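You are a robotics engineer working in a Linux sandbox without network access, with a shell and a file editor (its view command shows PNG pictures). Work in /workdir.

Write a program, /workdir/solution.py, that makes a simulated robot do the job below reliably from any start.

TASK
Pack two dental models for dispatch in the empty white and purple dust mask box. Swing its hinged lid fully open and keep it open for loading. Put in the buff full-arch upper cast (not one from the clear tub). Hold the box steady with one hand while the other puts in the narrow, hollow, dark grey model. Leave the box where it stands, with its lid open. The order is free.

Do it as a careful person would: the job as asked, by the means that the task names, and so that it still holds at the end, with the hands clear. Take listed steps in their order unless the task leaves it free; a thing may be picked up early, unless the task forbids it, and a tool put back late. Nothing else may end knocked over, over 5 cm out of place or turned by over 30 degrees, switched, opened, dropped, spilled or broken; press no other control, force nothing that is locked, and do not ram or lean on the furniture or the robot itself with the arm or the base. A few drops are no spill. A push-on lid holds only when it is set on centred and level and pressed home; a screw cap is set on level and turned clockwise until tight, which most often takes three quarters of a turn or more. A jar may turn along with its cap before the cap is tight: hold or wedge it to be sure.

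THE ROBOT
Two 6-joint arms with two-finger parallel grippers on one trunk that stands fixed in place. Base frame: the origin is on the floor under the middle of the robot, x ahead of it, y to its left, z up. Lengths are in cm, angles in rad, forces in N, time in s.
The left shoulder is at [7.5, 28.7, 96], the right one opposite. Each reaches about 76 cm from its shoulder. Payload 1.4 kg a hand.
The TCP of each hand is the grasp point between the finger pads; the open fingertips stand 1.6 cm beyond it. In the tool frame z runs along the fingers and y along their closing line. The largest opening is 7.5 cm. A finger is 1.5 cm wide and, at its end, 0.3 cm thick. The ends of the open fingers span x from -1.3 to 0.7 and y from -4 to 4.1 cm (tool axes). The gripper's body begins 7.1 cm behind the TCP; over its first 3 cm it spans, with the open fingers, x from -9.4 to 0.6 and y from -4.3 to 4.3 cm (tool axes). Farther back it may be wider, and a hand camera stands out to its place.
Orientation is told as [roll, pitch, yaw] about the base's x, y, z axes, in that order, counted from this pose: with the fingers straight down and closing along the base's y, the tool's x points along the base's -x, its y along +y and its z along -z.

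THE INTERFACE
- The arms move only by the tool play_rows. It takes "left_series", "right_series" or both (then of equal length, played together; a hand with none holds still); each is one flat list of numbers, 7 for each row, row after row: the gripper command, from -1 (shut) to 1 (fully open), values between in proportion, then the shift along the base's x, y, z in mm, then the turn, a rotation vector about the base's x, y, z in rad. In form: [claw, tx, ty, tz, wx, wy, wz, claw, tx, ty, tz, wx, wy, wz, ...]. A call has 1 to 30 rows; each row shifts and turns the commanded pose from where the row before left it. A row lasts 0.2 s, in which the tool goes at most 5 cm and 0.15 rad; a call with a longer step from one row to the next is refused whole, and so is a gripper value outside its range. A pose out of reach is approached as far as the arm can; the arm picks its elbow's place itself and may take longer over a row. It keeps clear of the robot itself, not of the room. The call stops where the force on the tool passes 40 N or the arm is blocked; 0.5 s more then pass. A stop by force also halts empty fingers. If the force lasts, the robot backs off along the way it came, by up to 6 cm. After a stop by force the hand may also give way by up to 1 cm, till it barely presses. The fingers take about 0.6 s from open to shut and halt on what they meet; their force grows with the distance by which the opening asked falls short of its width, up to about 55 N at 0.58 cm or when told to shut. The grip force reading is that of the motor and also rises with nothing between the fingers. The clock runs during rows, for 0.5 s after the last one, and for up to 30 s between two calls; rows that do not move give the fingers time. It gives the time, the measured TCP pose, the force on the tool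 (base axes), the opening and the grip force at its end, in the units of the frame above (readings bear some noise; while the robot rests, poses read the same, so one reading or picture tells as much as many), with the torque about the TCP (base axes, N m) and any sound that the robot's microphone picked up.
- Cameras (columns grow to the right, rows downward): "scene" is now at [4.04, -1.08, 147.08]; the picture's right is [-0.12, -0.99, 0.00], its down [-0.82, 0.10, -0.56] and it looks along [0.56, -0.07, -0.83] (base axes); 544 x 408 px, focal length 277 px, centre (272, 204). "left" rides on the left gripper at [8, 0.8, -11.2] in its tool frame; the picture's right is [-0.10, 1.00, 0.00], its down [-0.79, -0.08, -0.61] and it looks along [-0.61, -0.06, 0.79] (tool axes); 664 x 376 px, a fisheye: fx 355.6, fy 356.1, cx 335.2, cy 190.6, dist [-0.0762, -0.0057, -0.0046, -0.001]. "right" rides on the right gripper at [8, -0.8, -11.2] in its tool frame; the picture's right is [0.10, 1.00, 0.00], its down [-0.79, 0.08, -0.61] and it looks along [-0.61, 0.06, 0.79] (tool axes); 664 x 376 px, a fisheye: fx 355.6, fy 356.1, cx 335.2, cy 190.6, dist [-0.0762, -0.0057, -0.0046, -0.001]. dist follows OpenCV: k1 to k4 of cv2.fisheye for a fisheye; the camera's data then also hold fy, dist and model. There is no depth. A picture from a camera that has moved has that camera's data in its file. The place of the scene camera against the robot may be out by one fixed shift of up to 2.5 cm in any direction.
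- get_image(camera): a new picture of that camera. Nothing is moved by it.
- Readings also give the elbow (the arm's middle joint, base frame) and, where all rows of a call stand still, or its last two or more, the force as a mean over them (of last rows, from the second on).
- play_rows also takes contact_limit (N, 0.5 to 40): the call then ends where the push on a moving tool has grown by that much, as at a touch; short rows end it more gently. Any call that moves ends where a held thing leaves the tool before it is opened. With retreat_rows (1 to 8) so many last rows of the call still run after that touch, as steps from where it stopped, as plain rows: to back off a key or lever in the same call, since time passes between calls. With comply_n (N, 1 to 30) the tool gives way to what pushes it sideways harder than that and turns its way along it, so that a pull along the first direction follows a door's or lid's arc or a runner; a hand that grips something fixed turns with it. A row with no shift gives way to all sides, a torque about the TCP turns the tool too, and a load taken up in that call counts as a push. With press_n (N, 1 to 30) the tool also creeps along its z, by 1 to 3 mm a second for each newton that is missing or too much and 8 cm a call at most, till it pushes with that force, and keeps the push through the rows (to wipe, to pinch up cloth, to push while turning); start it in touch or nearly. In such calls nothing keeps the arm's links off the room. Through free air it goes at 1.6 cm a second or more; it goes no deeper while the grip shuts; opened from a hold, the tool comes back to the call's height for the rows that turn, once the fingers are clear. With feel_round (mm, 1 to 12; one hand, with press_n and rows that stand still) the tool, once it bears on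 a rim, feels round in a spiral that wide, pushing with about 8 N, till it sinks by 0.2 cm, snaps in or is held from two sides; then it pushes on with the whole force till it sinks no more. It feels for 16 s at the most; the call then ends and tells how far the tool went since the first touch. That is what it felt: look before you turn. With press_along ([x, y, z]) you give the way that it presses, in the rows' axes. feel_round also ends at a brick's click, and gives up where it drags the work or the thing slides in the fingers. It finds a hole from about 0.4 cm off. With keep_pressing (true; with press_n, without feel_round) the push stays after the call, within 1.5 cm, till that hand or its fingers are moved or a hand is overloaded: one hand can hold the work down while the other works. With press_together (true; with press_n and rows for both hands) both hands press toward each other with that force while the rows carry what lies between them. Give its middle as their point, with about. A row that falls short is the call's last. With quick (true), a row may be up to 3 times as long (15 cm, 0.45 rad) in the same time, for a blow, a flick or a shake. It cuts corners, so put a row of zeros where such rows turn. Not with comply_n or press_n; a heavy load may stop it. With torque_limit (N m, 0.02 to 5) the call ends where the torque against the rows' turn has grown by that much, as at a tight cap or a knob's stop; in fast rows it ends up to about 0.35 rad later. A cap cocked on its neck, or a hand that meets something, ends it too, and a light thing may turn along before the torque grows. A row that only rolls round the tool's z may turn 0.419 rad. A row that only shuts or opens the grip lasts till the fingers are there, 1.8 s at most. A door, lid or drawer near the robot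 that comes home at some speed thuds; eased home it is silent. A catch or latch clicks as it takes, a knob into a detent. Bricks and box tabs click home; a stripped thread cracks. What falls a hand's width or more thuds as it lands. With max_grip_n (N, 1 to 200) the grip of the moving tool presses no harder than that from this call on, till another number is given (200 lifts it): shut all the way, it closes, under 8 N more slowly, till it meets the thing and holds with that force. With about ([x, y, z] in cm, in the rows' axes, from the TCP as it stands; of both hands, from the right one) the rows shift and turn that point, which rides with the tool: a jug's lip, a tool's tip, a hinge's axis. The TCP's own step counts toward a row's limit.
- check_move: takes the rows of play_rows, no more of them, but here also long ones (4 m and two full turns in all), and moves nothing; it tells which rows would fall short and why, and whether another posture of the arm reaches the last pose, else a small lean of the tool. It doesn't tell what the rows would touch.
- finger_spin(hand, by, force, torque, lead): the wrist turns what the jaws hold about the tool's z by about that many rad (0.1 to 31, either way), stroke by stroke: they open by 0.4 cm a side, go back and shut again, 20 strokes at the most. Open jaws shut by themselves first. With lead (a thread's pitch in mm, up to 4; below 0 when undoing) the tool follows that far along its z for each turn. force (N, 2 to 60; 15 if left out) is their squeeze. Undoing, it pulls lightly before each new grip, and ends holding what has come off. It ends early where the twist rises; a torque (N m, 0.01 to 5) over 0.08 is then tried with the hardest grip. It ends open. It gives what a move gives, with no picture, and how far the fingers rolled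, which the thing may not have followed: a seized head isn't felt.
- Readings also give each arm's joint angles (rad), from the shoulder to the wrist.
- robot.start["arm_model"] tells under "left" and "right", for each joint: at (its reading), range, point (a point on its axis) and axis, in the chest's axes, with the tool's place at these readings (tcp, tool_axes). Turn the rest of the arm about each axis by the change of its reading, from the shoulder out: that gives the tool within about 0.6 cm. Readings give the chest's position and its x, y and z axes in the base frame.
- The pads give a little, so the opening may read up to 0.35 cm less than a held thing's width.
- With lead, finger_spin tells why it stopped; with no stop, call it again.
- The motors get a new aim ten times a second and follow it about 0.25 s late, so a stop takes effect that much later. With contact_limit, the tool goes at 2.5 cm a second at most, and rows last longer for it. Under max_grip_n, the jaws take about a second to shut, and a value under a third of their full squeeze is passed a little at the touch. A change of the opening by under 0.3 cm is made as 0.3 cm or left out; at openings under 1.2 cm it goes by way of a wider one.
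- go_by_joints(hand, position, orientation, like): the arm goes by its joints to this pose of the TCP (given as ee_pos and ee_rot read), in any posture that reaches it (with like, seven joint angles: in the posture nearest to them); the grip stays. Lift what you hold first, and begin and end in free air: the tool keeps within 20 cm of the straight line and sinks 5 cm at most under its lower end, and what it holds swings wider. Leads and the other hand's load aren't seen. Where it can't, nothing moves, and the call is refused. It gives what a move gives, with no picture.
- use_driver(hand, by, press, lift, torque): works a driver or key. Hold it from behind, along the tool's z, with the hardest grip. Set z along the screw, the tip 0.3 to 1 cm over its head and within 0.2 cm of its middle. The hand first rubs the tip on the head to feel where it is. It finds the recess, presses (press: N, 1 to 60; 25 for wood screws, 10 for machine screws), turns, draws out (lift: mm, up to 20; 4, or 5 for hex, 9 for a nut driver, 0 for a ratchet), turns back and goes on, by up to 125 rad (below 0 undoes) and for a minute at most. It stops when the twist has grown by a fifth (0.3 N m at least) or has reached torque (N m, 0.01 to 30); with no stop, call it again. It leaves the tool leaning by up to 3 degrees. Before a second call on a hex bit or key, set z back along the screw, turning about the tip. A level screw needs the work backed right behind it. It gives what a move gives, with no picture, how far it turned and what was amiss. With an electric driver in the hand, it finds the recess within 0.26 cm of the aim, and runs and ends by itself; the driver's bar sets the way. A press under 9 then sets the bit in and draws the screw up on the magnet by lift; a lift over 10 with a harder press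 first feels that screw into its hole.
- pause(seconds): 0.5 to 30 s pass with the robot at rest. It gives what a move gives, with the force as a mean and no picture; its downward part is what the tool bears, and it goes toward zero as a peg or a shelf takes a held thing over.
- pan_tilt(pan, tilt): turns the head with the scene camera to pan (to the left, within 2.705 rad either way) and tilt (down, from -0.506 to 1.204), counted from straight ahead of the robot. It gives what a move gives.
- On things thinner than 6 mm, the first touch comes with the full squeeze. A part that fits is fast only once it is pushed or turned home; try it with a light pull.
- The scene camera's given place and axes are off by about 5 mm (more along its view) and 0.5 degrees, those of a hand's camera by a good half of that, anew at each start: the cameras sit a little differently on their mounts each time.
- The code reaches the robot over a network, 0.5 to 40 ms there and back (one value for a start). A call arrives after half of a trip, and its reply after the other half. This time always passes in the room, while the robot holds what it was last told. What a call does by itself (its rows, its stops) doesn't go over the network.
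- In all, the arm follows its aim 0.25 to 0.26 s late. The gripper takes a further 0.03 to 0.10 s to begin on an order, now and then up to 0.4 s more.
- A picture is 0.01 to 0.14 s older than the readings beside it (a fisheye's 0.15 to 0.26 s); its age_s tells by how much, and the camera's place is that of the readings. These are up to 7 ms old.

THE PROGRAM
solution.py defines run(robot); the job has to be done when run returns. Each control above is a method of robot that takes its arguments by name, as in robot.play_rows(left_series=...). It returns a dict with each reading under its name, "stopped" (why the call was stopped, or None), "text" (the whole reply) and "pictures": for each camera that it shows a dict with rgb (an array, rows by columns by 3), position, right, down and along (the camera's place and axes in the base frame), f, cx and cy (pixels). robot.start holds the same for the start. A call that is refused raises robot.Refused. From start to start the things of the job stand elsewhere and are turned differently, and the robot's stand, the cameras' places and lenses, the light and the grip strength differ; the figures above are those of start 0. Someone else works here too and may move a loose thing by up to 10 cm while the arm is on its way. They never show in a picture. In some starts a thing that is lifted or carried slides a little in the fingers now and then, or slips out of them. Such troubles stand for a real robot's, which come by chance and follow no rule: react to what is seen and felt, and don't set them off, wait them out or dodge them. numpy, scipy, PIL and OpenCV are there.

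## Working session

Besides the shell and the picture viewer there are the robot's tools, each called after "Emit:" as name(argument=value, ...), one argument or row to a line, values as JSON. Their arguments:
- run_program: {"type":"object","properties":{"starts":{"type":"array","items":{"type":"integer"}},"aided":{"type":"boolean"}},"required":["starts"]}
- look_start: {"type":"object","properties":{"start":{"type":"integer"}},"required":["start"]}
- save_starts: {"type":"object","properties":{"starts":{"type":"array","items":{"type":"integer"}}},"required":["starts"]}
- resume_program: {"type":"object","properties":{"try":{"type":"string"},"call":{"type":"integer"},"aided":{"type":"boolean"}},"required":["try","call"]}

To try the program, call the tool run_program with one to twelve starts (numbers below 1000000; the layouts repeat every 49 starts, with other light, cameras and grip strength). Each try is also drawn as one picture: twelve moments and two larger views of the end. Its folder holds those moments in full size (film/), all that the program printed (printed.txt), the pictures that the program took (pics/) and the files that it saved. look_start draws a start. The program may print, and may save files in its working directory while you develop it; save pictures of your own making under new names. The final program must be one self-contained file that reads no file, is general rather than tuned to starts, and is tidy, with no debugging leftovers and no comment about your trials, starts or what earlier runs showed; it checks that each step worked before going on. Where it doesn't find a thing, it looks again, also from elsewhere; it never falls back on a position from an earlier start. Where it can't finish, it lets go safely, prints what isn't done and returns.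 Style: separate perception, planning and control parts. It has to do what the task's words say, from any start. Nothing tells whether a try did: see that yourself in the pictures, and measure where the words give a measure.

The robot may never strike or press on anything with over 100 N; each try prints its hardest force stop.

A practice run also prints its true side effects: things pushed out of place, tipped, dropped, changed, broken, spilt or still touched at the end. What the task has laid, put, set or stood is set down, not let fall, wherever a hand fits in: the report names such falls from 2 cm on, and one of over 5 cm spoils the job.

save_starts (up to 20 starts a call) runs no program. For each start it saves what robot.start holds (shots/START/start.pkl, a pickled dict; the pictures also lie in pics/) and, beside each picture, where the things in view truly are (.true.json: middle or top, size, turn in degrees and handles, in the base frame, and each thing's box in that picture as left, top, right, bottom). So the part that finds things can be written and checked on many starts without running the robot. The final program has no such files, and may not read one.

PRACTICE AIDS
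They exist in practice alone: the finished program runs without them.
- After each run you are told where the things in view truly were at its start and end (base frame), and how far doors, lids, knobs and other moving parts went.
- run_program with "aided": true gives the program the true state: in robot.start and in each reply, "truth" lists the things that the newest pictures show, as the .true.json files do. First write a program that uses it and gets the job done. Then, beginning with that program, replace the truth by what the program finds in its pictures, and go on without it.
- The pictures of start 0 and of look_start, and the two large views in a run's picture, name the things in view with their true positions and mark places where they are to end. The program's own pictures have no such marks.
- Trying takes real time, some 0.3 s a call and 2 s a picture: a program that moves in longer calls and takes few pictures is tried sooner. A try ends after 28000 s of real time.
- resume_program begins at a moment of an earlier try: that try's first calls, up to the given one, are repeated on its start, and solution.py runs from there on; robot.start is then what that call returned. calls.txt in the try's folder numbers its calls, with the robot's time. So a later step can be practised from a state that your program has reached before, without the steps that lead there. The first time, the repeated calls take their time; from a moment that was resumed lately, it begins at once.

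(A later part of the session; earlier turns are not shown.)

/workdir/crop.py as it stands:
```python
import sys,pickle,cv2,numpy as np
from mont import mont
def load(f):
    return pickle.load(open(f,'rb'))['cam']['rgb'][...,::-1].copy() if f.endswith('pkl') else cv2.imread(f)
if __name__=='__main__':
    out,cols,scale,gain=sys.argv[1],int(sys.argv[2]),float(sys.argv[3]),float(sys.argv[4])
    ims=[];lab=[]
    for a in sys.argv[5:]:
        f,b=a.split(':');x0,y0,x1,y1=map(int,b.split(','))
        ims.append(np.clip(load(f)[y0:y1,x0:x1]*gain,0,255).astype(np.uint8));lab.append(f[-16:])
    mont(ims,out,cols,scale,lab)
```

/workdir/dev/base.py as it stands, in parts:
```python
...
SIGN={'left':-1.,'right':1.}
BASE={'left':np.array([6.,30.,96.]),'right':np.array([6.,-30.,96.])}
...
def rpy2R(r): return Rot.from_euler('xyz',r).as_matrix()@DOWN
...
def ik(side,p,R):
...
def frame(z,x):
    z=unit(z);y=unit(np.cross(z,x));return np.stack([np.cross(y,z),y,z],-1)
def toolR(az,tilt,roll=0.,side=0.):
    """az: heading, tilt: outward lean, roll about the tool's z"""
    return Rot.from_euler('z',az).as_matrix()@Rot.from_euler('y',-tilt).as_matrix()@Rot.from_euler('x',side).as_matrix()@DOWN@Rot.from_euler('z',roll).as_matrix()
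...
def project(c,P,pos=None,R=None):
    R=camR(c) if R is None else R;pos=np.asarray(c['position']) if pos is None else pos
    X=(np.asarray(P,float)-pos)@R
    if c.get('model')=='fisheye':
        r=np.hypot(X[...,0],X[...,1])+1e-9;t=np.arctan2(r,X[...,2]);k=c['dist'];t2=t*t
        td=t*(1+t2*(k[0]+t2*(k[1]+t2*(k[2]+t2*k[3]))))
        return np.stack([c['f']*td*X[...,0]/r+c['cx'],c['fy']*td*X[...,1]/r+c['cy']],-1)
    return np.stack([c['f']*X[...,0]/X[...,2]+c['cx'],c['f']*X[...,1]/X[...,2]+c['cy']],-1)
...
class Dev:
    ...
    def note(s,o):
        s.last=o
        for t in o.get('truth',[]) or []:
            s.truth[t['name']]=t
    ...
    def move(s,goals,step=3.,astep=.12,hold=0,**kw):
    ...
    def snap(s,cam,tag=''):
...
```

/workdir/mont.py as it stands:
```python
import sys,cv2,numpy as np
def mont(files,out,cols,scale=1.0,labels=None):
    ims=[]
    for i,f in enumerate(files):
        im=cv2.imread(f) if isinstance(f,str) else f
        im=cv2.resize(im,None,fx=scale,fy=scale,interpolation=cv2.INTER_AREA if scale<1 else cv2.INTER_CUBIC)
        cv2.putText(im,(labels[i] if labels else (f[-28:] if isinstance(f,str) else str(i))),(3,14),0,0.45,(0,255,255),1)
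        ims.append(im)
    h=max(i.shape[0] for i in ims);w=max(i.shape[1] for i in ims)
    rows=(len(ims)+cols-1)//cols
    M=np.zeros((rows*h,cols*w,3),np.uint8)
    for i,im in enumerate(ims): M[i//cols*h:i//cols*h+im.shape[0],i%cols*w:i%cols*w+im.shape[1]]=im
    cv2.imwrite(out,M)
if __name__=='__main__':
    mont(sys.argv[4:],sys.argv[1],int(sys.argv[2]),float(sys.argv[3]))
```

Emit:
run_program(
  starts=[28],
  aided=true,
)

```text
start 28: the program ran to its end; ended at 18 s after 19 calls; force stops 0; side effects: none; picture: runs/006_start28/film.png
truly, at the start (base frame, cm): dust mask box lid middle [61.0, 4.0, 80.9], turned to -0.0 degrees (shut 0.0, open 110.0); buff upper cast middle [39.0, -7.7, 75.4], turned -5.0 degrees; dust mask box middle [61.0, 4.0, 77.4], turned -90.0 degrees; hollow printed model middle [43.3, 26.1, 75.4], turned 135.0 degrees; small base former middle [54.2, 28.7, 75.6], turned -90.0 degrees; white cast scrap middle [59.2, 35.6, 76.7], turned -66.0 degrees
truly, at the end (base frame, cm): dust mask box lid middle [61.2, 4.0, 80.9], turned to -0.0 degrees (shut 0.0, open 110.0); buff upper cast middle [39.0, -7.7, 75.4], turned -5.0 degrees; dust mask box middle [61.2, 4.0, 77.4], turned -90.0 degrees; hollow printed model middle [43.3, 26.1, 75.4], turned 135.0 degrees; pumice jar lid middle [79.0, -1.0, 81.1], turned -90.0 degrees; pumice jar middle [79.0, -1.0, 77.7], turned -90.0 degrees; small base former middle [54.2, 28.7, 75.6], turned -90.0 degrees; yellow cast scrap middle [64.5, 32.4, 77.8], turned -130.0 degrees; yellow upper cast middle [63.5, 33.3, 75.7], turned 33.0 degrees; yellow cast scrap middle [62.8, 34.5, 77.4], turned -121.0 degrees; white cast scrap middle [59.2, 35.6, 76.7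], turned -66.0 degrees; separator bottle cap middle [88.5, 15.0, 86.6], turned -90.0 degrees; separator bottle middle [88.5, 15.0, 80.5], turned -90.0 degrees; blue impression tray middle [65.1, 37.1, 78.2], turned 139.0 degrees; buff cast scrap middle [62.3, 36.7, 76.5], turned -144.0 degrees; clear tub middle [65.4, 36.5, 77.4], turned -148.0 degrees
truly, parts that move: dust mask box lid turns from 0 (shut) to 110 (open) degrees: -0 at the start, -0 to -0 on the way, -0 at the end; collet ring turns from 0 (shut) to 60 (open) degrees: 0 at the start, 0 to 0 on the way, 0 at the end
move left goal [ 30.  25. 100.] err [-0.07 -0.29  0.18] [-0.   0.2 -0. ] F [1.3, -1.7, 3.1] gap 7.5 None []
move right goal [ 35. -25. 100.] err [ 0.05 -0.01 -0.03] [-0.5  0.6 -0.4] F [0.3, 2.0, 0.7] gap 7.5 None []
move left goal [50.  4. 90.] err [-0.3   0.44  0.18] [-0.1  0.2  0.1] F [-3.2, 2.5, 0.5] gap 0.0 None []
move right goal [ 54. -12.  88.] err [ 0.12 -0.39  0.27] [-0.4 -0.5 -0.6] F [-5.2, -1.2, -1.5] gap 7.5 None []
move left goal [53.75  4.   80.49] err [-0.34  0.15  0.26] [ 0.2 -0.   0.3] F [-4.8, 2.0, 1.9] gap 0.0 None []
move left goal [54.75  4.   80.49] err [-0.05 -0.21  0.55] [-0.3 -0.8  0.2] F [-4.0, 1.4, 1.8] gap 0.0 None []
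    [61.0, 4.0, 77.4] -90.0 0 -0.0
move left goal [55.35  4.   80.69] err [-0.03 -0.27  0.64] [-0.4 -0.9  0. ] F [-5.4, 2.4, 0.4] gap 0.0 None []
    [61.1, 4.0, 77.4] -90.0 0 -0.0
move left goal [55.75  4.   81.39] err [-0.13 -0.2   0.37] [-0.3 -0.7  0.2] F [-4.6, 2.8, 0.4] gap 0.0 None []
    [61.2, 4.0, 77.4] -90.0 0 -0.0
move left goal [56.15  4.   82.09] err [-0.08 -0.19  0.22] [-0.2 -0.6  0.2] F [-3.2, 1.3, -0.5] gap 0.0 None []
    [61.2, 4.0, 77.4] -90.0 0 -0.0
move left goal [56.55  4.   82.79] err [-0.22 -0.11 -0.12] [ 0.1 -0.3  0.2] F [-5.0, 1.8, -0.8] gap 0.0 None []
    [61.2, 4.0, 77.4] -90.0 0 -0.0
move left goal [56.95  4.   83.49] err [-0.16 -0.08 -0.18] [ 0.1 -0.3  0.3] F [-2.5, 0.5, -1.4] gap 0.0 None []
    [61.2, 4.0, 77.4] -90.0 0 -0.0
move left goal [57.35  4.   84.49] err [-0.31 -0.07 -0.59] [0.3 0.2 0.2] F [-4.3, 1.5, -1.4] gap 0.0 None []
    [61.2, 4.0, 77.4] -90.0 0 -0.0
```

```bash
cd /workdir; R=runs/006_start28; python3 crop.py v/m.png 3 1.5 1.6 $R/snap0{2,3,4,5,6}_right.pkl:150,30,520,260 $R/snap01_left.pkl:150,30,520,260
```

```text
(no output)
```

View /workdir/v/m.png

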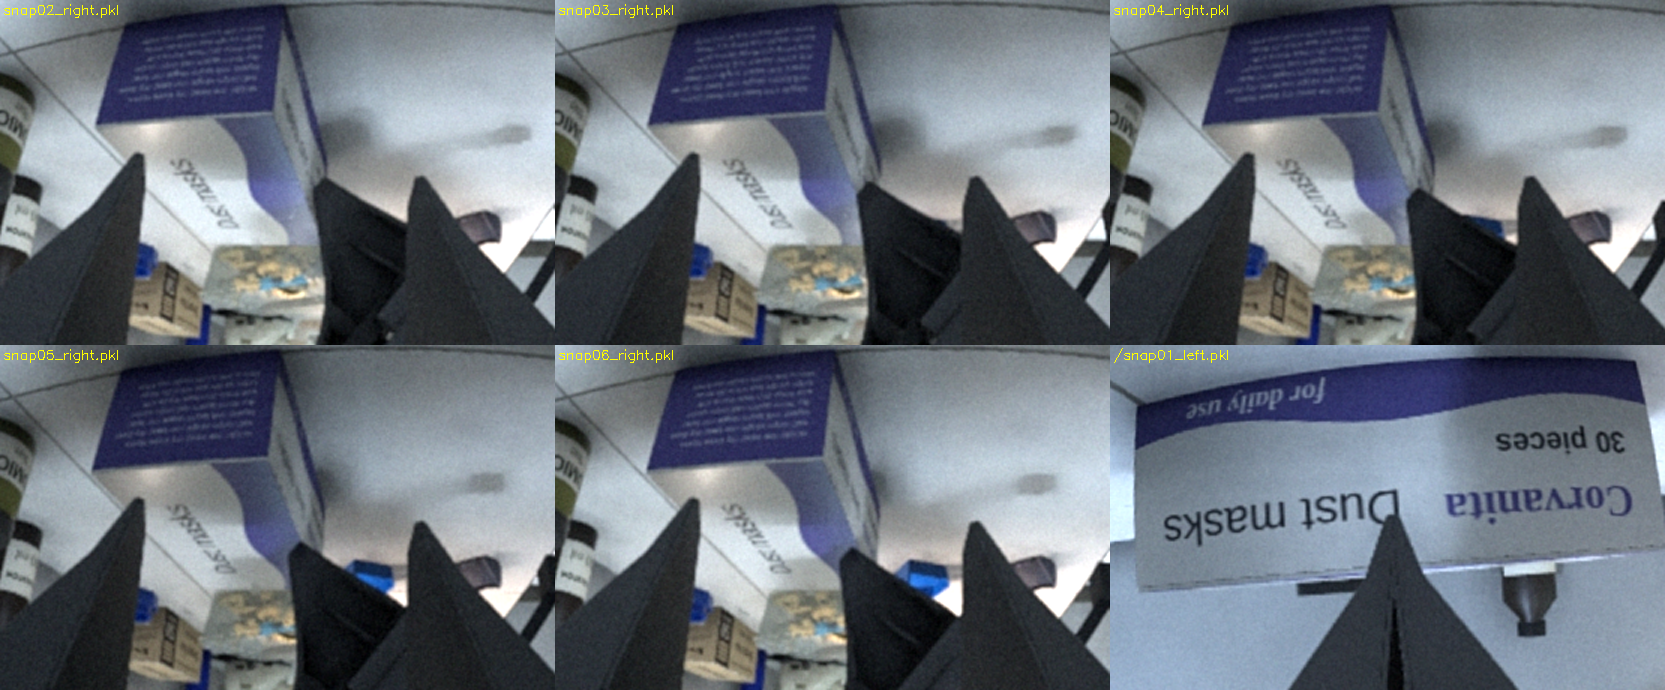

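```bash
cd /workdir; cat > dev/x4.py <<'E'
def run(robot):
    d=Dev(robot)
    d.note(robot.pan_tilt(pan=0,tilt=.85))
    b=d.truth['dust mask box'];Rb=Rot.from_euler('z',b['yaw'],degrees=True).as_matrix();ob=np.array([*b['centre'][:2],74])
    B=lambda *p:Rb@np.array(p,float)+ob
    RL=toolR(-1.2,1.0);RR=toolR(1.0,.95)
    L=lambda *p:(B(*p)-1.6*RL[:,2],RL)
    Rr=lambda *p:(B(*p)-1.6*RR[:,2],RR)
    print(ik('left',*L(5,-4.6,6)),ik('right',*Rr(5,4.6,4)))
    d.grip['left']=d.grip['right']=-1
    d.move({'left':L(5,-8,20),'right':Rr(5,8,20)})
    d.move({'left':L(5,-6.5,5),'right':Rr(5,6.5,4)},hold=2)
    d.snap('left');d.snap('right')
    d.move({'right':Rr(5,4.6,4)},step=.3)
    def tip(y,zz,**kw):
        d.move({'left':L(5,y,zz)},step=.2,**kw)
        d.snap('left');b=d.truth['dust mask box'];print('   ',b['centre'],b['yaw'],b['tilt'],d.truth['dust mask box lid']['now'],d.last['right_ee_pos'],d.last['right_ft_force'])
    for y,z in((-4.6,5),(-4,5),(-3.4,5.3),(-3.4,6),(-3.4,6.5),(-3.4,7),(-3.4,7.5),(-3.3,8),(-3.2,9),(-3,10)): tip(y,z)
    d.snap('right');d.snap('scene')
E
cat dev/base.py dev/x4.py > solution.py
```

```text
(no output)
```

Emit:
run_program(
  starts=[3],
  aided=true,
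)

```text
start 3: the program ran to its end; ended at 23 s after 28 calls; force stops 0; side effects: mask box top is still touched; mask box top lid is still touched; picture: runs/007_start3/film.png
truly, at the start (base frame, cm): dust mask box lid middle [60.4, -3.8, 80.9], turned to -0.0 degrees (shut 0.0, open 110.0); buff upper cast middle [47.4, -22.2, 75.4], turned 160.0 degrees; dust mask box middle [60.4, -3.8, 77.4], turned 175.0 degrees; hollow printed model middle [46.3, 7.2, 75.4], turned -23.0 degrees; small base former middle [54.2, 28.7, 75.6], turned -90.0 degrees; white cast scrap middle [59.2, 35.6, 76.7], turned -66.0 degrees
truly, at the end (base frame, cm): dust mask box lid middle [60.3, -4.6, 82.3], turned to 11.6 degrees (shut 0.0, open 110.0); buff upper cast middle [47.4, -22.2, 75.4], turned 160.0 degrees; dust mask box middle [60.4, -3.9, 78.0], turned 173.0 degrees; hollow printed model middle [46.3, 7.2, 75.4], turned -23.0 degrees; pumice jar lid middle [79.0, -1.0, 81.1], turned -90.0 degrees; pumice jar middle [79.0, -1.0, 77.7], turned -90.0 degrees; small base former middle [54.2, 28.7, 75.6], turned -90.0 degrees; separator bottle cap middle [88.5, 15.0, 86.6], turned -90.0 degrees; separator bottle middle [88.5, 15.0, 80.5], turned -90.0 degrees; clear tub middle [65.4, 36.5, 77.4], turned -148.0 degrees; microfibre cloth middle [55.2, -52.2, 74.3], its own corners [[42.8, -41.5, 74.3], [44.2, -63.8, 74.4], [66.9, -62.5, 74.3], [65.4, -40.2, 74.4]], 100% lying open
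truly, parts that move: dust mask box lid turns from 0 (shut) to 110 (open) degrees: -0 at the start, -0 to 11.6 on the way, 11.6 at the end
  1.80263356, -0.24349381,  0.99741746,
       -0.48000161]), np.float64(14.95889037403198))
move left goal [55.63  5.86 94.86] err [-0.51  0.26  0.22] [0.2 0.3 0.5] F [-9.4, 2.5, -1.6] gap 0.0 None []
move right goal [ 54.02 -12.43  94.93] err [-0.57  0.06 -0.26] [-0.3  0.6 -0.6] F [-6.7, -0.3, -0.2] gap 0.0 None []
move left goal [55.5   4.37 79.86] err [ 0.19 -0.04  0.74] [-0.5 -0.9 -0. ] F [0.9, -0.1, 1.4] gap 0.0 None []
move right goal [ 54.15 -10.93  78.93] err [0.23 0.06 0.49] [ 0.4 -0.5  0.2] F [0.1, 0.1, 1.5] gap 0.0 None []
move right goal [54.31 -9.04 78.93] err [-0.3  -0.15  0.2 ] [0.1 0.2 0. ] F [-4.1, -1.7, 1.6] gap 0.0 None []
move left goal [55.33  2.47 79.86] err [-0.05  0.52  0.2 ] [ 0.2 -0.   0.5] F [-5.9, 2.8, 1.1] gap 0.0 None []
    [60.4, -3.6, 77.4] 174.0 0 -0.0 [54.02, -9.21, 79.13] [-3.3, -1.6, 1.6]
move left goal [55.28  1.88 79.86] err [0.18 0.83 0.2 ] [ 0.5 -0.2  1.2] F [-3.6, 2.4, 1.1] gap 0.0 None []
    [60.4, -3.8, 77.5] 174.0 2 -0.0 [54.14, -9.33, 79.08] [-3.4, -2.5, 1.5]
move left goal [55.23  1.28 80.16] err [0.43 1.05 0.11] [ 0.7 -0.4  1.5] F [-2.1, 3.7, 1.3] gap 0.0 None []
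    [60.4, -4.0, 77.8] 174.0 6 -0.0 [54.21, -9.52, 78.88] [-5.2, -2.9, 2.2]
move left goal [55.23  1.28 80.86] err [ 0.31  1.13 -0.63] [ 0.9 -0.   1.5] F [-1.5, 2.1, -1.5] gap 0.0 None []
    [60.4, -4.0, 77.8] 174.0 6 -0.0 [54.21, -9.53, 78.88] [-3.9, -0.9, 0.5]
move left goal [55.23  1.28 81.36] err [ 0.15  1.11 -1.16] [1.2 0.8 1.3] F [-4.7, 3.6, 0.1] gap 0.0 None []
    [60.4, -3.9, 77.7] 174.0 4 -0.0 [54.21, -9.53, 78.88] [-3.6, -1.8, 1.0]
move left goal [55.23  1.28 81.86] err [ 0.09  1.08 -1.21] [1.2 0.8 1.3] F [1.2, 1.9, -2.1] gap 0.0 None []
    [60.4, -4.0, 77.8] 174.0 5 -0.0 [54.21, -9.53, 78.88] [-3.3, -1.8, 0.0]
move left goal [55.23  1.28 82.36] err [ 0.1   1.01 -1.16] [1.2 0.7 1.2] F [-1.4, 1.9, -3.1] gap 0.0 None []
    [60.4, -4.0, 77.9] 174.0 7 -0.0 [54.21, -9.53, 78.88] [-4.3, -2.3, 1.9]
move left goal [55.22  1.18 82.86] err [ 0.16  1.02 -1.25] [1.2 0.8 1.2] F [0.3, 0.7, -1.6] gap 0.0 None []
    [60.4, -4.0, 78.0] 173.0 8 -0.0 [54.21, -9.53, 78.88] [-3.3, -2.2, 2.0]
move left goal [55.21  1.08 83.86] err [ 0.14  0.85 -1.22] [1.2 0.6 0.9] F [-1.4, 0.7, -4.0] gap 0.0 None []
    [60.4, -4.0, 77.9] 174.0 7 4.2 [54.21, -9.52, 78.88] [-3.2, -1.9, 1.3]
move left goal [55.19  0.88 84.86] err [ 0.11  0.76 -1.05] [1.1 0.5 0.7] F [-0.5, 1.3, -2.2] gap 0.0 None []
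    [60.4, -3.9, 78.0] 173.0 7 11.6 [54.21, -9.52, 78.88] [-3.1, -2.6, 1.9]
```

```bash
cd /workdir; cat > dev/x4.py <<'E'
def run(robot):
    d=Dev(robot)
    d.note(robot.pan_tilt(pan=0,tilt=.85))
    b=d.truth['dust mask box'];Rb=Rot.from_euler('z',b['yaw'],degrees=True).as_matrix();ob=np.array([*b['centre'][:2],74])
    B=lambda *p:Rb@np.array(p,float)+ob
    RL=toolR(-1.2,1.0);RR=toolR(1.0,.95)
    L=lambda *p:(B(*p)-1.6*RL[:,2],RL)
    Rr=lambda *p:(B(*p)-1.6*RR[:,2],RR)
    d.grip['left']=d.grip['right']=-1
    d.move({'left':L(5,-8,20),'right':Rr(5,8,20)})
    d.move({'left':L(5,-6.5,5),'right':Rr(5,6.5,5.7)},hold=2)
    d.move({'right':Rr(5,4.6,5.7)},step=.3)
    def tip(y,zz,step=.3,**kw):
        d.move({'left':L(5,y,zz)},step=step,**kw)
        d.snap('left');b=d.truth['dust mask box'];print('   ',b['centre'],b['yaw'],b['tilt'],d.truth['dust mask box lid']['now'],d.last['right_ee_pos'],d.last['right_ft_force'])
    for y,z in((-4.6,5.5),(-4,5.8),(-3.8,7),(-3.8,8),(-3.7,9),(-3.4,10),(-2.8,11.5)): tip(y,z)
    tip(-7,11.5)
    d.note(robot.pause(seconds=2))
    tip(-7,8.5)
    d.move({'right':Rr(5,16,12)});d.snap('right')
    for y,z in((-3,8.5),(-1,11),(2,13),(4.6,13.5),(6,13.5),(7,13.5),(7.6,13.5),(3,14)): tip(y,z,1)
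    d.note(robot.pause(seconds=2))
    tip(-8,14,2)
    d.snap('right');d.snap('scene')
    d.grip['left']=d.grip['right']=1
    d.move({'left':L(5,-8,20),'right':Rr(5,16,20)});d.snap('left');d.snap('right')
    d.move({'left':(np.array([22,45,105.]),toolR(.6,.2)),'right':(np.array([22,-45,105.]),toolR(-.6,.2))},hold=2)
    d.snap('scene')
E
cat dev/base.py dev/x4.py > solution.py
```

```text
(no output)
```

Emit:
run_program(
  starts=[3],
  aided=true,
)

```text
start 3: the program ran to its end; ended at 48 s after 51 calls; force stops 0; side effects: none; picture: runs/008_start3/film.png
truly, at the start (base frame, cm): dust mask box lid middle [60.4, -3.8, 80.9], turned to -0.0 degrees (shut 0.0, open 110.0); buff upper cast middle [47.4, -22.2, 75.4], turned 160.0 degrees; dust mask box middle [60.4, -3.8, 77.4], turned 175.0 degrees; hollow printed model middle [46.3, 7.2, 75.4], turned -23.0 degrees; small base former middle [54.2, 28.7, 75.6], turned -90.0 degrees; white cast scrap middle [59.2, 35.6, 76.7], turned -66.0 degrees
truly, at the end (base frame, cm): dust mask box lid middle [60.1, -10.7, 85.3], turned to 97.4 degrees (shut 0.0, open 110.0); buff upper cast middle [47.4, -22.2, 75.4], turned 160.0 degrees; dust mask box middle [60.0, -5.4, 77.4], turned -178.0 degrees; hollow printed model middle [46.3, 7.2, 75.4], turned -23.0 degrees; handpiece middle [48.4, 54.8, 75.3], turned 53.0 degrees; collet ring middle [48.8, 54.4, 75.3], turned to 0.0 degrees (shut 0.0, open 60.0)
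truly, parts that move: dust mask box lid turns from 0 (shut) to 110 (open) degrees: -0 at the start, -0 to 97.4 on the way, 97.4 at the end; collet ring turns from 0 (shut) to 60 (open) degrees: 0 at the start, 0 to 0 on the way, 0 at the end
 [60.4, -3.8, 77.4] 174.0 0 31.6 [54.12, -9.4, 80.72] [-4.9, -1.6, 1.5]
move left goal [55.54  4.86 83.36] err [ 0.19 -0.05  0.86] [-0.  -0.6  0.4] F [1.3, -0.1, 1.9] gap 0.0 None []
    [60.4, -3.8, 77.4] 174.0 0 31.6 [54.12, -9.4, 80.72] [-3.7, -1.1, 1.8]
move right goal [ 53.32 -20.4   86.93] err [-0.39  0.02 -1.06] [-0.1  1.4 -0.4] F [2.0, 0.7, -2.2] gap 0.0 None []
move left goal [55.19  0.88 83.36] err [-0.27  0.21  0.44] [-0.2  0.1 -0.3] F [-2.4, 1.5, 1.3] gap 0.0 None []
    [60.4, -3.8, 77.4] 174.0 0 31.5 [52.93, -20.4, 85.85] [-0.3, 0.2, -2.8]
move left goal [55.02 -1.11 85.86] err [-0.26  0.23 -0.72] [ 0.2  0.6 -0.1] F [-3.9, 2.3, -1.1] gap 0.0 None []
    [60.1, -4.8, 77.4] 179.0 0 37.8 [52.93, -20.4, 85.85] [-0.7, 0.3, -3.5]
move left goal [54.76 -4.1  87.86] err [-0.17  0.13 -0.3 ] [-0.   0.1 -0.2] F [-5.2, 3.3, -1.6] gap 0.0 None []
    [60.0, -5.4, 77.4] -178.0 0 57.5 [52.93, -20.4, 85.85] [1.1, 0.3, -2.0]
move left goal [54.53 -6.69 88.36] err [0.05 0.14 0.65] [-0.5 -0.6 -0.2] F [-8.1, 5.0, -0.1] gap 0.0 None []
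    [60.0, -5.4, 77.4] -178.0 0 76.4 [52.93, -20.4, 85.85] [0.5, -0.1, -2.1]
move left goal [54.41 -8.09 88.36] err [-0.02  0.15  0.65] [-0.4 -0.6 -0.2] F [0.5, 0.3, 0.3] gap 0.0 None []
    [60.0, -5.4, 77.4] -178.0 0 86.1 [52.93, -20.4, 85.85] [0.0, 0.3, -2.8]
move left goal [54.32 -9.08 88.36] err [-0.12  0.18  0.62] [-0.5 -0.6 -0.3] F [-5.4, 3.1, 0.0] gap 0.0 None []
    [60.0, -5.4, 77.4] -178.0 0 92.9 [52.93, -20.4, 85.85] [-0.3, 0.8, -2.5]
move left goal [54.27 -9.68 88.36] err [0.   0.16 0.65] [-0.4 -0.6 -0.2] F [-4.2, 3.5, -0.4] gap 0.0 None []
    [60.0, -5.4, 77.4] -178.0 0 97.4 [52.93, -20.4, 85.85] [-0.4, 0.8, -1.7]
move left goal [54.67 -5.1  88.86] err [-0.09 -0.1  -0.73] [0.5 0.9 0.3] F [7.6, -4.7, 0.5] gap 0.0 None []
    [60.0, -5.4, 77.4] -178.0 0 97.4 [52.93, -20.4, 85.85] [0.1, 0.5, -2.5]
move left goal [55.63  5.86 88.86] err [ 0.17  0.06 -0.5 ] [0.3 0.3 0.4] F [8.1, -3.0, -1.2] gap 0.0 None []
    [60.0, -5.4, 77.4] -178.0 0 97.4 [52.93, -20.4, 85.85] [0.2, -0.2, -2.7]
move left goal [55.63  5.86 94.86] err [-0.07  0.19 -0.99] [0.4 0.9 0.3] F [2.2, -0.6, -2.9] gap 7.46 None []
move right goal [ 53.32 -20.4   94.93] err [-0.3   0.06 -0.97] [-0.1  0.6 -0.3] F [0.4, 0.3, -2.8] gap 7.49 None []
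move left goal [ 22.  45. 105.] err [-0.1  -0.35 -0.26] [-0.1 -0.1 -0.2] F [-0.6, -1.9, -1.9] gap 7.46 None []
move right goal [ 22. -45. 105.] err [-0.14  0.05 -0.04] [-0.2 -0.2  0.3] F [-1.1, 2.8, -2.8] gap 7.49 None []
```

```bash
cd /workdir; R=runs/008_start3; grep -A1 "^move left" $R/printed.txt | head -24 | cut -c1-110; ls $R/*.pkl | tail -8; python3 crop.py v/m.png 2 1.2 1.4 $(ls $R/*.pkl | tail -3 | sed 's/$/:0,0,664,376/') $(ls $R/*_scene.pkl | head -1):150,30,500,260
```

```text
move left goal [55.63  5.86 94.86] err [-0.51  0.26  0.22] [0.2 0.3 0.5] F [-9.4, 2.5, -1.6] gap 0.0 None []
move right goal [ 54.02 -12.43  94.93] err [-0.57  0.06 -0.26] [-0.3  0.6 -0.6] F [-6.7, -0.3, -0.2] gap 0.0 N
move left goal [55.5   4.37 79.86] err [ 0.19 -0.04  0.74] [-0.5 -0.9 -0.1] F [0.9, -0.1, 1.4] gap 0.0 None []
move right goal [ 54.15 -10.93  80.63] err [0.19 0.03 0.52] [ 0.4 -0.5  0.1] F [-0.5, -0.1, 1.4] gap 0.0 None 
--
move left goal [55.33  2.47 80.36] err [0.12 0.48 0.22] [ 0.  -0.4  0.5] F [-4.3, 3.1, 1.5] gap 0.0 None []
    [60.4, -3.7, 77.4] 174.0 0 -0.0 [54.01, -9.21, 80.78] [-4.1, -2.4, 1.3]
move left goal [55.28  1.88 80.66] err [0.38 0.88 0.1 ] [ 0.5 -0.4  1.1] F [-4.4, 3.8, 0.7] gap 0.0 None []
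    [60.4, -3.8, 77.4] 174.0 0 -0.0 [54.1, -9.33, 80.74] [-3.9, -1.1, 1.3]
move left goal [55.26  1.68 81.86] err [ 0.19  1.03 -1.09] [1.  0.5 1.4] F [-0.4, 2.2, -1.8] gap 0.0 None []
    [60.3, -3.8, 77.4] 174.0 0 -0.0 [54.14, -9.38, 80.72] [-4.1, -1.7, 0.6]
move left goal [55.26  1.68 82.86] err [ 0.05  0.86 -1.33] [1.  0.8 1.1] F [-0.1, 1.0, -3.7] gap 0.0 None []
    [60.3, -3.8, 77.4] 174.0 0 4.1 [54.11, -9.39, 80.72] [-2.9, -1.9, 2.2]
move left goal [55.25  1.58 83.86] err [ 0.02  0.88 -1.36] [0.9 0.7 1. ] F [3.7, 0.4, -3.8] gap 0.0 None []
    [60.3, -3.8, 77.4] 174.0 0 10.2 [54.11, -9.39, 80.72] [-6.6, -1.9, 1.1]
move left goal [55.23  1.28 84.86] err [ 0.03  0.88 -1.23] [0.7 0.8 0.8] F [0.3, 1.3, -2.3] gap 0.0 None []
    [60.3, -3.8, 77.4] 174.0 0 17.5 [54.11, -9.39, 80.72] [-4.1, -1.6, 2.6]
move left goal [55.18  0.68 86.36] err [ 0.16  0.7  -1.  ] [0.5 0.4 0.8] F [-0.4, 2.1, -1.7] gap 0.0 None []
    [60.4, -3.8, 77.5] 174.0 1 28.6 [54.12, -9.4, 80.72] [-4.8, -1.6, 1.0]
move left goal [55.54  4.86 86.36] err [ 0.19 -0.11 -0.6 ] [0.2 0.2 0.5] F [4.2, -2.3, -1.9] gap 0.0 None []
    [60.4, -3.8, 77.4] 174.0 0 31.6 [54.12, -9.4, 80.72] [-4.9, -1.6, 1.5]
move left goal [55.54  4.86 83.36] err [ 0.19 -0.05  0.86] [-0.  -0.6  0.4] F [1.3, -0.1, 1.9] gap 0.0 None []
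    [60.4, -3.8, 77.4] 174.0 0 31.6 [54.12, -9.4, 80.72] [-3.7, -1.1, 1.8]
--
runs/008_start3/snap17_left.pkl
runs/008_start3/snap18_left.pkl
runs/008_start3/snap19_left.pkl
runs/008_start3/snap20_right.pkl
runs/008_start3/snap21_scene.pkl
runs/008_start3/snap22_left.pkl
runs/008_start3/snap23_right.pkl
runs/008_start3/snap24_scene.pkl
```

View /workdir/v/m.png

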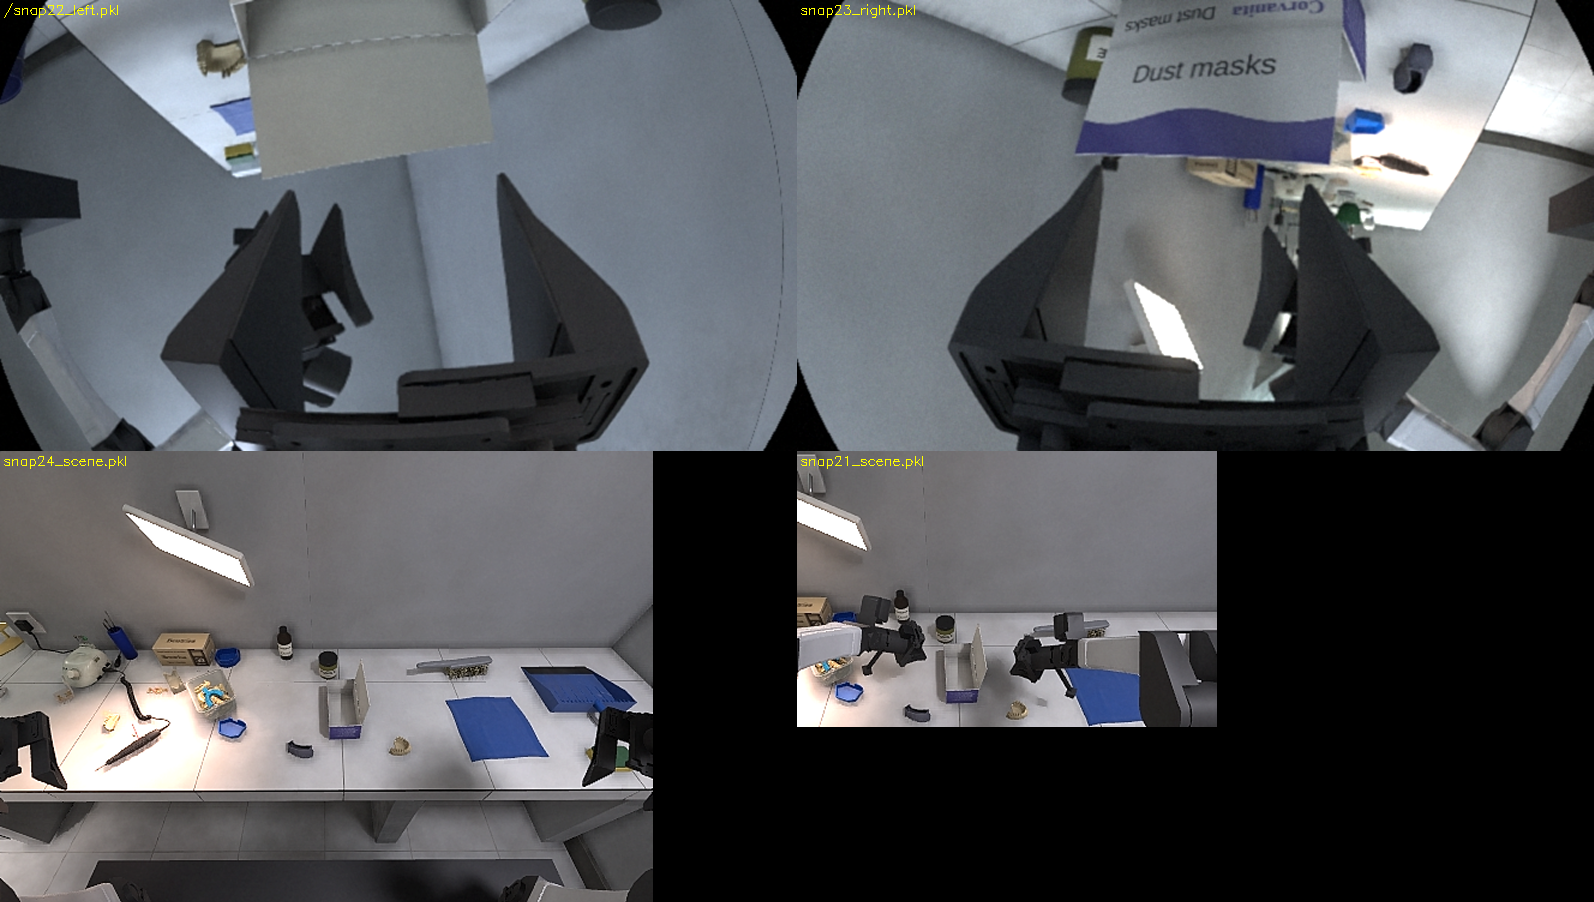

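```bash
cd /workdir; cat > dev/x5.py <<'E'
def run(robot):
    d=Dev(robot)
    d.move({'left':(np.array([30,30,105.]),toolR(0,.6)),'right':(np.array([22,-45,105.]),toolR(-.6,.2))})
    d.note(robot.pan_tilt(pan=0.25,tilt=.3))
    p=np.array([42,-3,135.])
    for g in(1,-1):
      d.grip['left']=g
      for roll in(0,1.57):
        R=frame([.05,-1,0],[-.3,0,-1])@Rot.from_euler('z',roll).as_matrix()
        print(ik('left',p,R))
        d.move({'left':(p,R)},hold=3);d.snap('scene')
    d.grip['left']=1
    d.move({'left':(np.array([35,20,105.]),toolR(0,.3))})
    d.note(robot.pan_tilt(pan=0,tilt=.95))
    for h,n in(('left','hollow printed model'),('right','buff upper cast')):
        c=np.array(d.truth[n]['centre']);az=np.arctan2(c[1]-BASE[h][1],c[0]-6)
        for tilt,roll,up in((0,0,5),(0,1.5,4),(0,-1.5,4),(.4,0,3.5)):
            R=toolR(az,tilt,roll);p=c+[0,0,up]
            print(ik(h,p,R))
            d.move({h:(p,R)},hold=2);d.snap(h)
        d.move({h:(np.array([25,-35*SIGN[h],100.]),toolR(0,.2))})
E
cat dev/base.py dev/x5.py > solution.py
```

```text
(no output)
```

Emit:
run_program(
  starts=[28],
  aided=true,
)

```text
start 28: the program ran to its end; ended at 65 s after 30 calls; force stops 0; side effects: none; picture: runs/009_start28/film.png
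truly, at the start (base frame, cm): dust mask box lid middle [61.0, 4.0, 80.9], turned to -0.0 degrees (shut 0.0, open 110.0); buff upper cast middle [39.0, -7.7, 75.4], turned -5.0 degrees; dust mask box middle [61.0, 4.0, 77.4], turned -90.0 degrees; hollow printed model middle [43.3, 26.1, 75.4], turned 135.0 degrees; small base former middle [54.2, 28.7, 75.6], turned -90.0 degrees; white cast scrap middle [59.2, 35.6, 76.7], turned -66.0 degrees
truly, at the end (base frame, cm): dust mask box lid middle [61.0, 4.0, 80.9], turned to -0.0 degrees (shut 0.0, open 110.0); buff upper cast middle [39.0, -7.7, 75.4], turned -5.0 degrees; dust mask box middle [61.0, 4.0, 77.4], turned -90.0 degrees; hollow printed model middle [43.9, 26.6, 75.6], turned -141.0 degrees; handpiece middle [48.4, 54.8, 75.3], turned 53.0 degrees; collet ring middle [48.8, 54.4, 75.3], turned to 0.0 degrees (shut 0.0, open 60.0); small base former middle [54.2, 28.7, 75.6], turned -90.0 degrees; white cast scrap middle [59.2, 35.6, 76.7], turned -66.0 degrees; microfibre cloth middle [55.2, -52.2, 74.3], its own corners [[42.8, -41.5, 74.3], [44.2, -63.8, 74.4], [66.9, -62.5, 74.3], [65.4, -40.2, 74.4]], 100% lying open; yellow cast scrap middle [62.2, 39.4, 77.2], turned -146.0 degrees; yellow cast scrap middle [62.8, 34.5, 77.4], turned -121.0 degrees; yellow cast scrap middle [64.1, 39.4, 78.4], turned -157.0 degrees
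truly, parts that move: dust mask box lid turns from 0 (shut) to 110 (open) degrees: -0 at the start, -0 to -0 on the way, -0 at the end; collet ring turns from 0 (shut) to 60 (open) degrees: 0 at the start, 0 to 0 on the way, 0 at the end
-2.4, 0.5, -2.9] gap 0.0 None []
(array([ 0.49218467,  0.1897086 ,  1.01663587,  0.36445186,  0.54214307,
       -1.27888663]), np.float64(3.8395626823037787))
move left goal [ 42.  -3. 135.] err [-0.34  2.02 -2.23] [-4.2  2.4  3.5] F [2.7, -1.8, 3.0] gap 0.0 None []
move left goal [ 35.  20. 105.] err [-0.95  2.02 -1.74] [4.8 1.7 2.7] F [-3.9, 1.7, -3.3] gap 7.5 None []
(array([ 0.1041791 ,  0.72008805,  1.56055991,  0.86094469,  1.57079633,
       -0.        ]), np.float64(10.840923459161765))
move left goal [43.3 26.1 80.4] err [-0.91  1.99 -1.24] [5.4 1.1 1.8] F [-3.6, -0.7, 1.7] gap 7.5 None []
(array([ 0.21972786,  0.61319984,  1.7938235 ,  0.73456931,  1.57079633,
       -1.38445124]), np.float64(14.799240917436258))
move left goal [43.3 26.1 79.4] err [ 0.06  1.81 -0.67] [ 1.3 -6.4  2. ] F [1.2, -1.8, 5.2] gap 7.5 None []
(array([-0.01136966,  0.61319984,  1.7938235 ,  0.73456931,  1.57079633,
        1.38445124]), np.float64(14.799240917436258))
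move left goal [43.3 26.1 79.4] err [-0.14  1.07 -0.93] [-3.   4.4  0.5] F [3.5, -1.1, 3.7] gap 7.5 None []
(array([ 0.1041791 ,  0.45298401,  2.09704921,  0.19155943,  1.57079633,
       -0.        ]), np.float64(20.68228203022435))
move left goal [43.3 26.1 78.9] err [-0.8   2.1  -1.84] [4.  1.8 3.7] F [1.6, 0.4, 1.2] gap 7.5 None []
move left goal [ 25.  35. 100.] err [-0.91  2.28 -1.98] [4.7 2.  2.5] F [-2.3, 0.2, -2.4] gap 7.5 None []
(array([5.94269931e-01, 8.04381204e-01, 1.40906612e+00, 9.28145331e-01,
       1.57079633e+00, 5.55111512e-17]), np.float64(8.563526148700895))
move right goal [39.  -7.7 80.4] err [ 0.03 -0.11  0.22] [-0.1 -0.6 -0.5] F [-4.4, -3.1, 1.1] gap 7.5 None []
(array([0.48535948, 0.68722634, 1.66415946, 0.79020685, 1.57079633,
       1.39108955]), np.float64(12.5336642650796))
move right goal [39.  -7.7 79.4] err [-0.19 -0.09 -0.51] [-0.6  0.8  0.5] F [3.9, 2.2, -1.2] gap 7.5 None []
(array([ 0.70318038,  0.68722634,  1.66415946,  0.79020685,  1.57079633,
       -1.39108955]), np.float64(12.533664265079608))
move right goal [39.  -7.7 79.4] err [-0.05 -0.21 -0.55] [-0.5  0.5 -0.3] F [3.7, 2.0, -1.3] gap 7.5 None []
(array([ 5.94269931e-01,  5.21178398e-01,  1.98454774e+00,  2.35866516e-01,
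        1.57079633e+00, -5.55111512e-17]), np.float64(18.409425103327322))
move right goal [39.  -7.7 78.9] err [-0.23  0.04 -0.48] [-0.5  0.7  0.8] F [3.3, 2.0, -1.2] gap 7.5 None []
move right goal [ 25. -35. 100.] err [-0.1  -0.05 -0.37] [-0.4  0.6 -0.3] F [0.8, 1.3, -3.0] gap 7.5 None []
```

```bash
cd /workdir; cat > grid.py <<'E'
import sys;sys.path.insert(0,'dev')
from base import *
from mont import mont
ims=[]
for i,ax in((1,0),(2,1),(3,0),(4,1)):
    S=pickle.load(open(f'runs/009_start28/snap0{i}_scene.pkl','rb'));c=S['cam']
    p,R=np.array(S['read']['left_ee_pos']),rpy2R(S['read']['left_ee_rot'])
    print(R.T@(c['position']-p))
    k=22;z,a=np.meshgrid(np.arange(-30*k,4*k)/k,np.arange(-13*k,12*k)/k)
    Q=np.zeros(z.shape+(3,));Q[...,2]=z;Q[...,ax]=a
    m=project(c,Q@R.T+p).astype(np.float32)
    im=np.clip(255*(cv2.remap(c['rgb'][...,::-1].copy(),m[...,0],m[...,1],cv2.INTER_CUBIC)/160.)**.7,0,255).astype(np.uint8)
    for zz in range(-30,4,2):
        for aa in range(-12,12,2): cv2.circle(im,((zz+30)*k,(aa+13)*k),3 if zz==0 or aa==0 else 1,(0,0,255) if zz%10==0 or aa%10==0 else (0,255,0),-1)
    ims.append(im)
mont(ims,'v/m.png',2)
E
python3 grid.py; R=runs/009_start28; python3 crop.py v/m2.png 4 1.5 1.4 $(ls $R/snap0[5-9]*.pkl $R/snap1*.pkl | sed 's/$/:200,0,480,230/')
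```

```text
[ -9.2789716  -37.89204167  -9.26257329]
[-39.33027194   9.4424537   -6.48063865]
[ -9.53038685 -37.69639049  -9.3958592 ]
[-39.32828206   9.50422853  -6.34579151]
```

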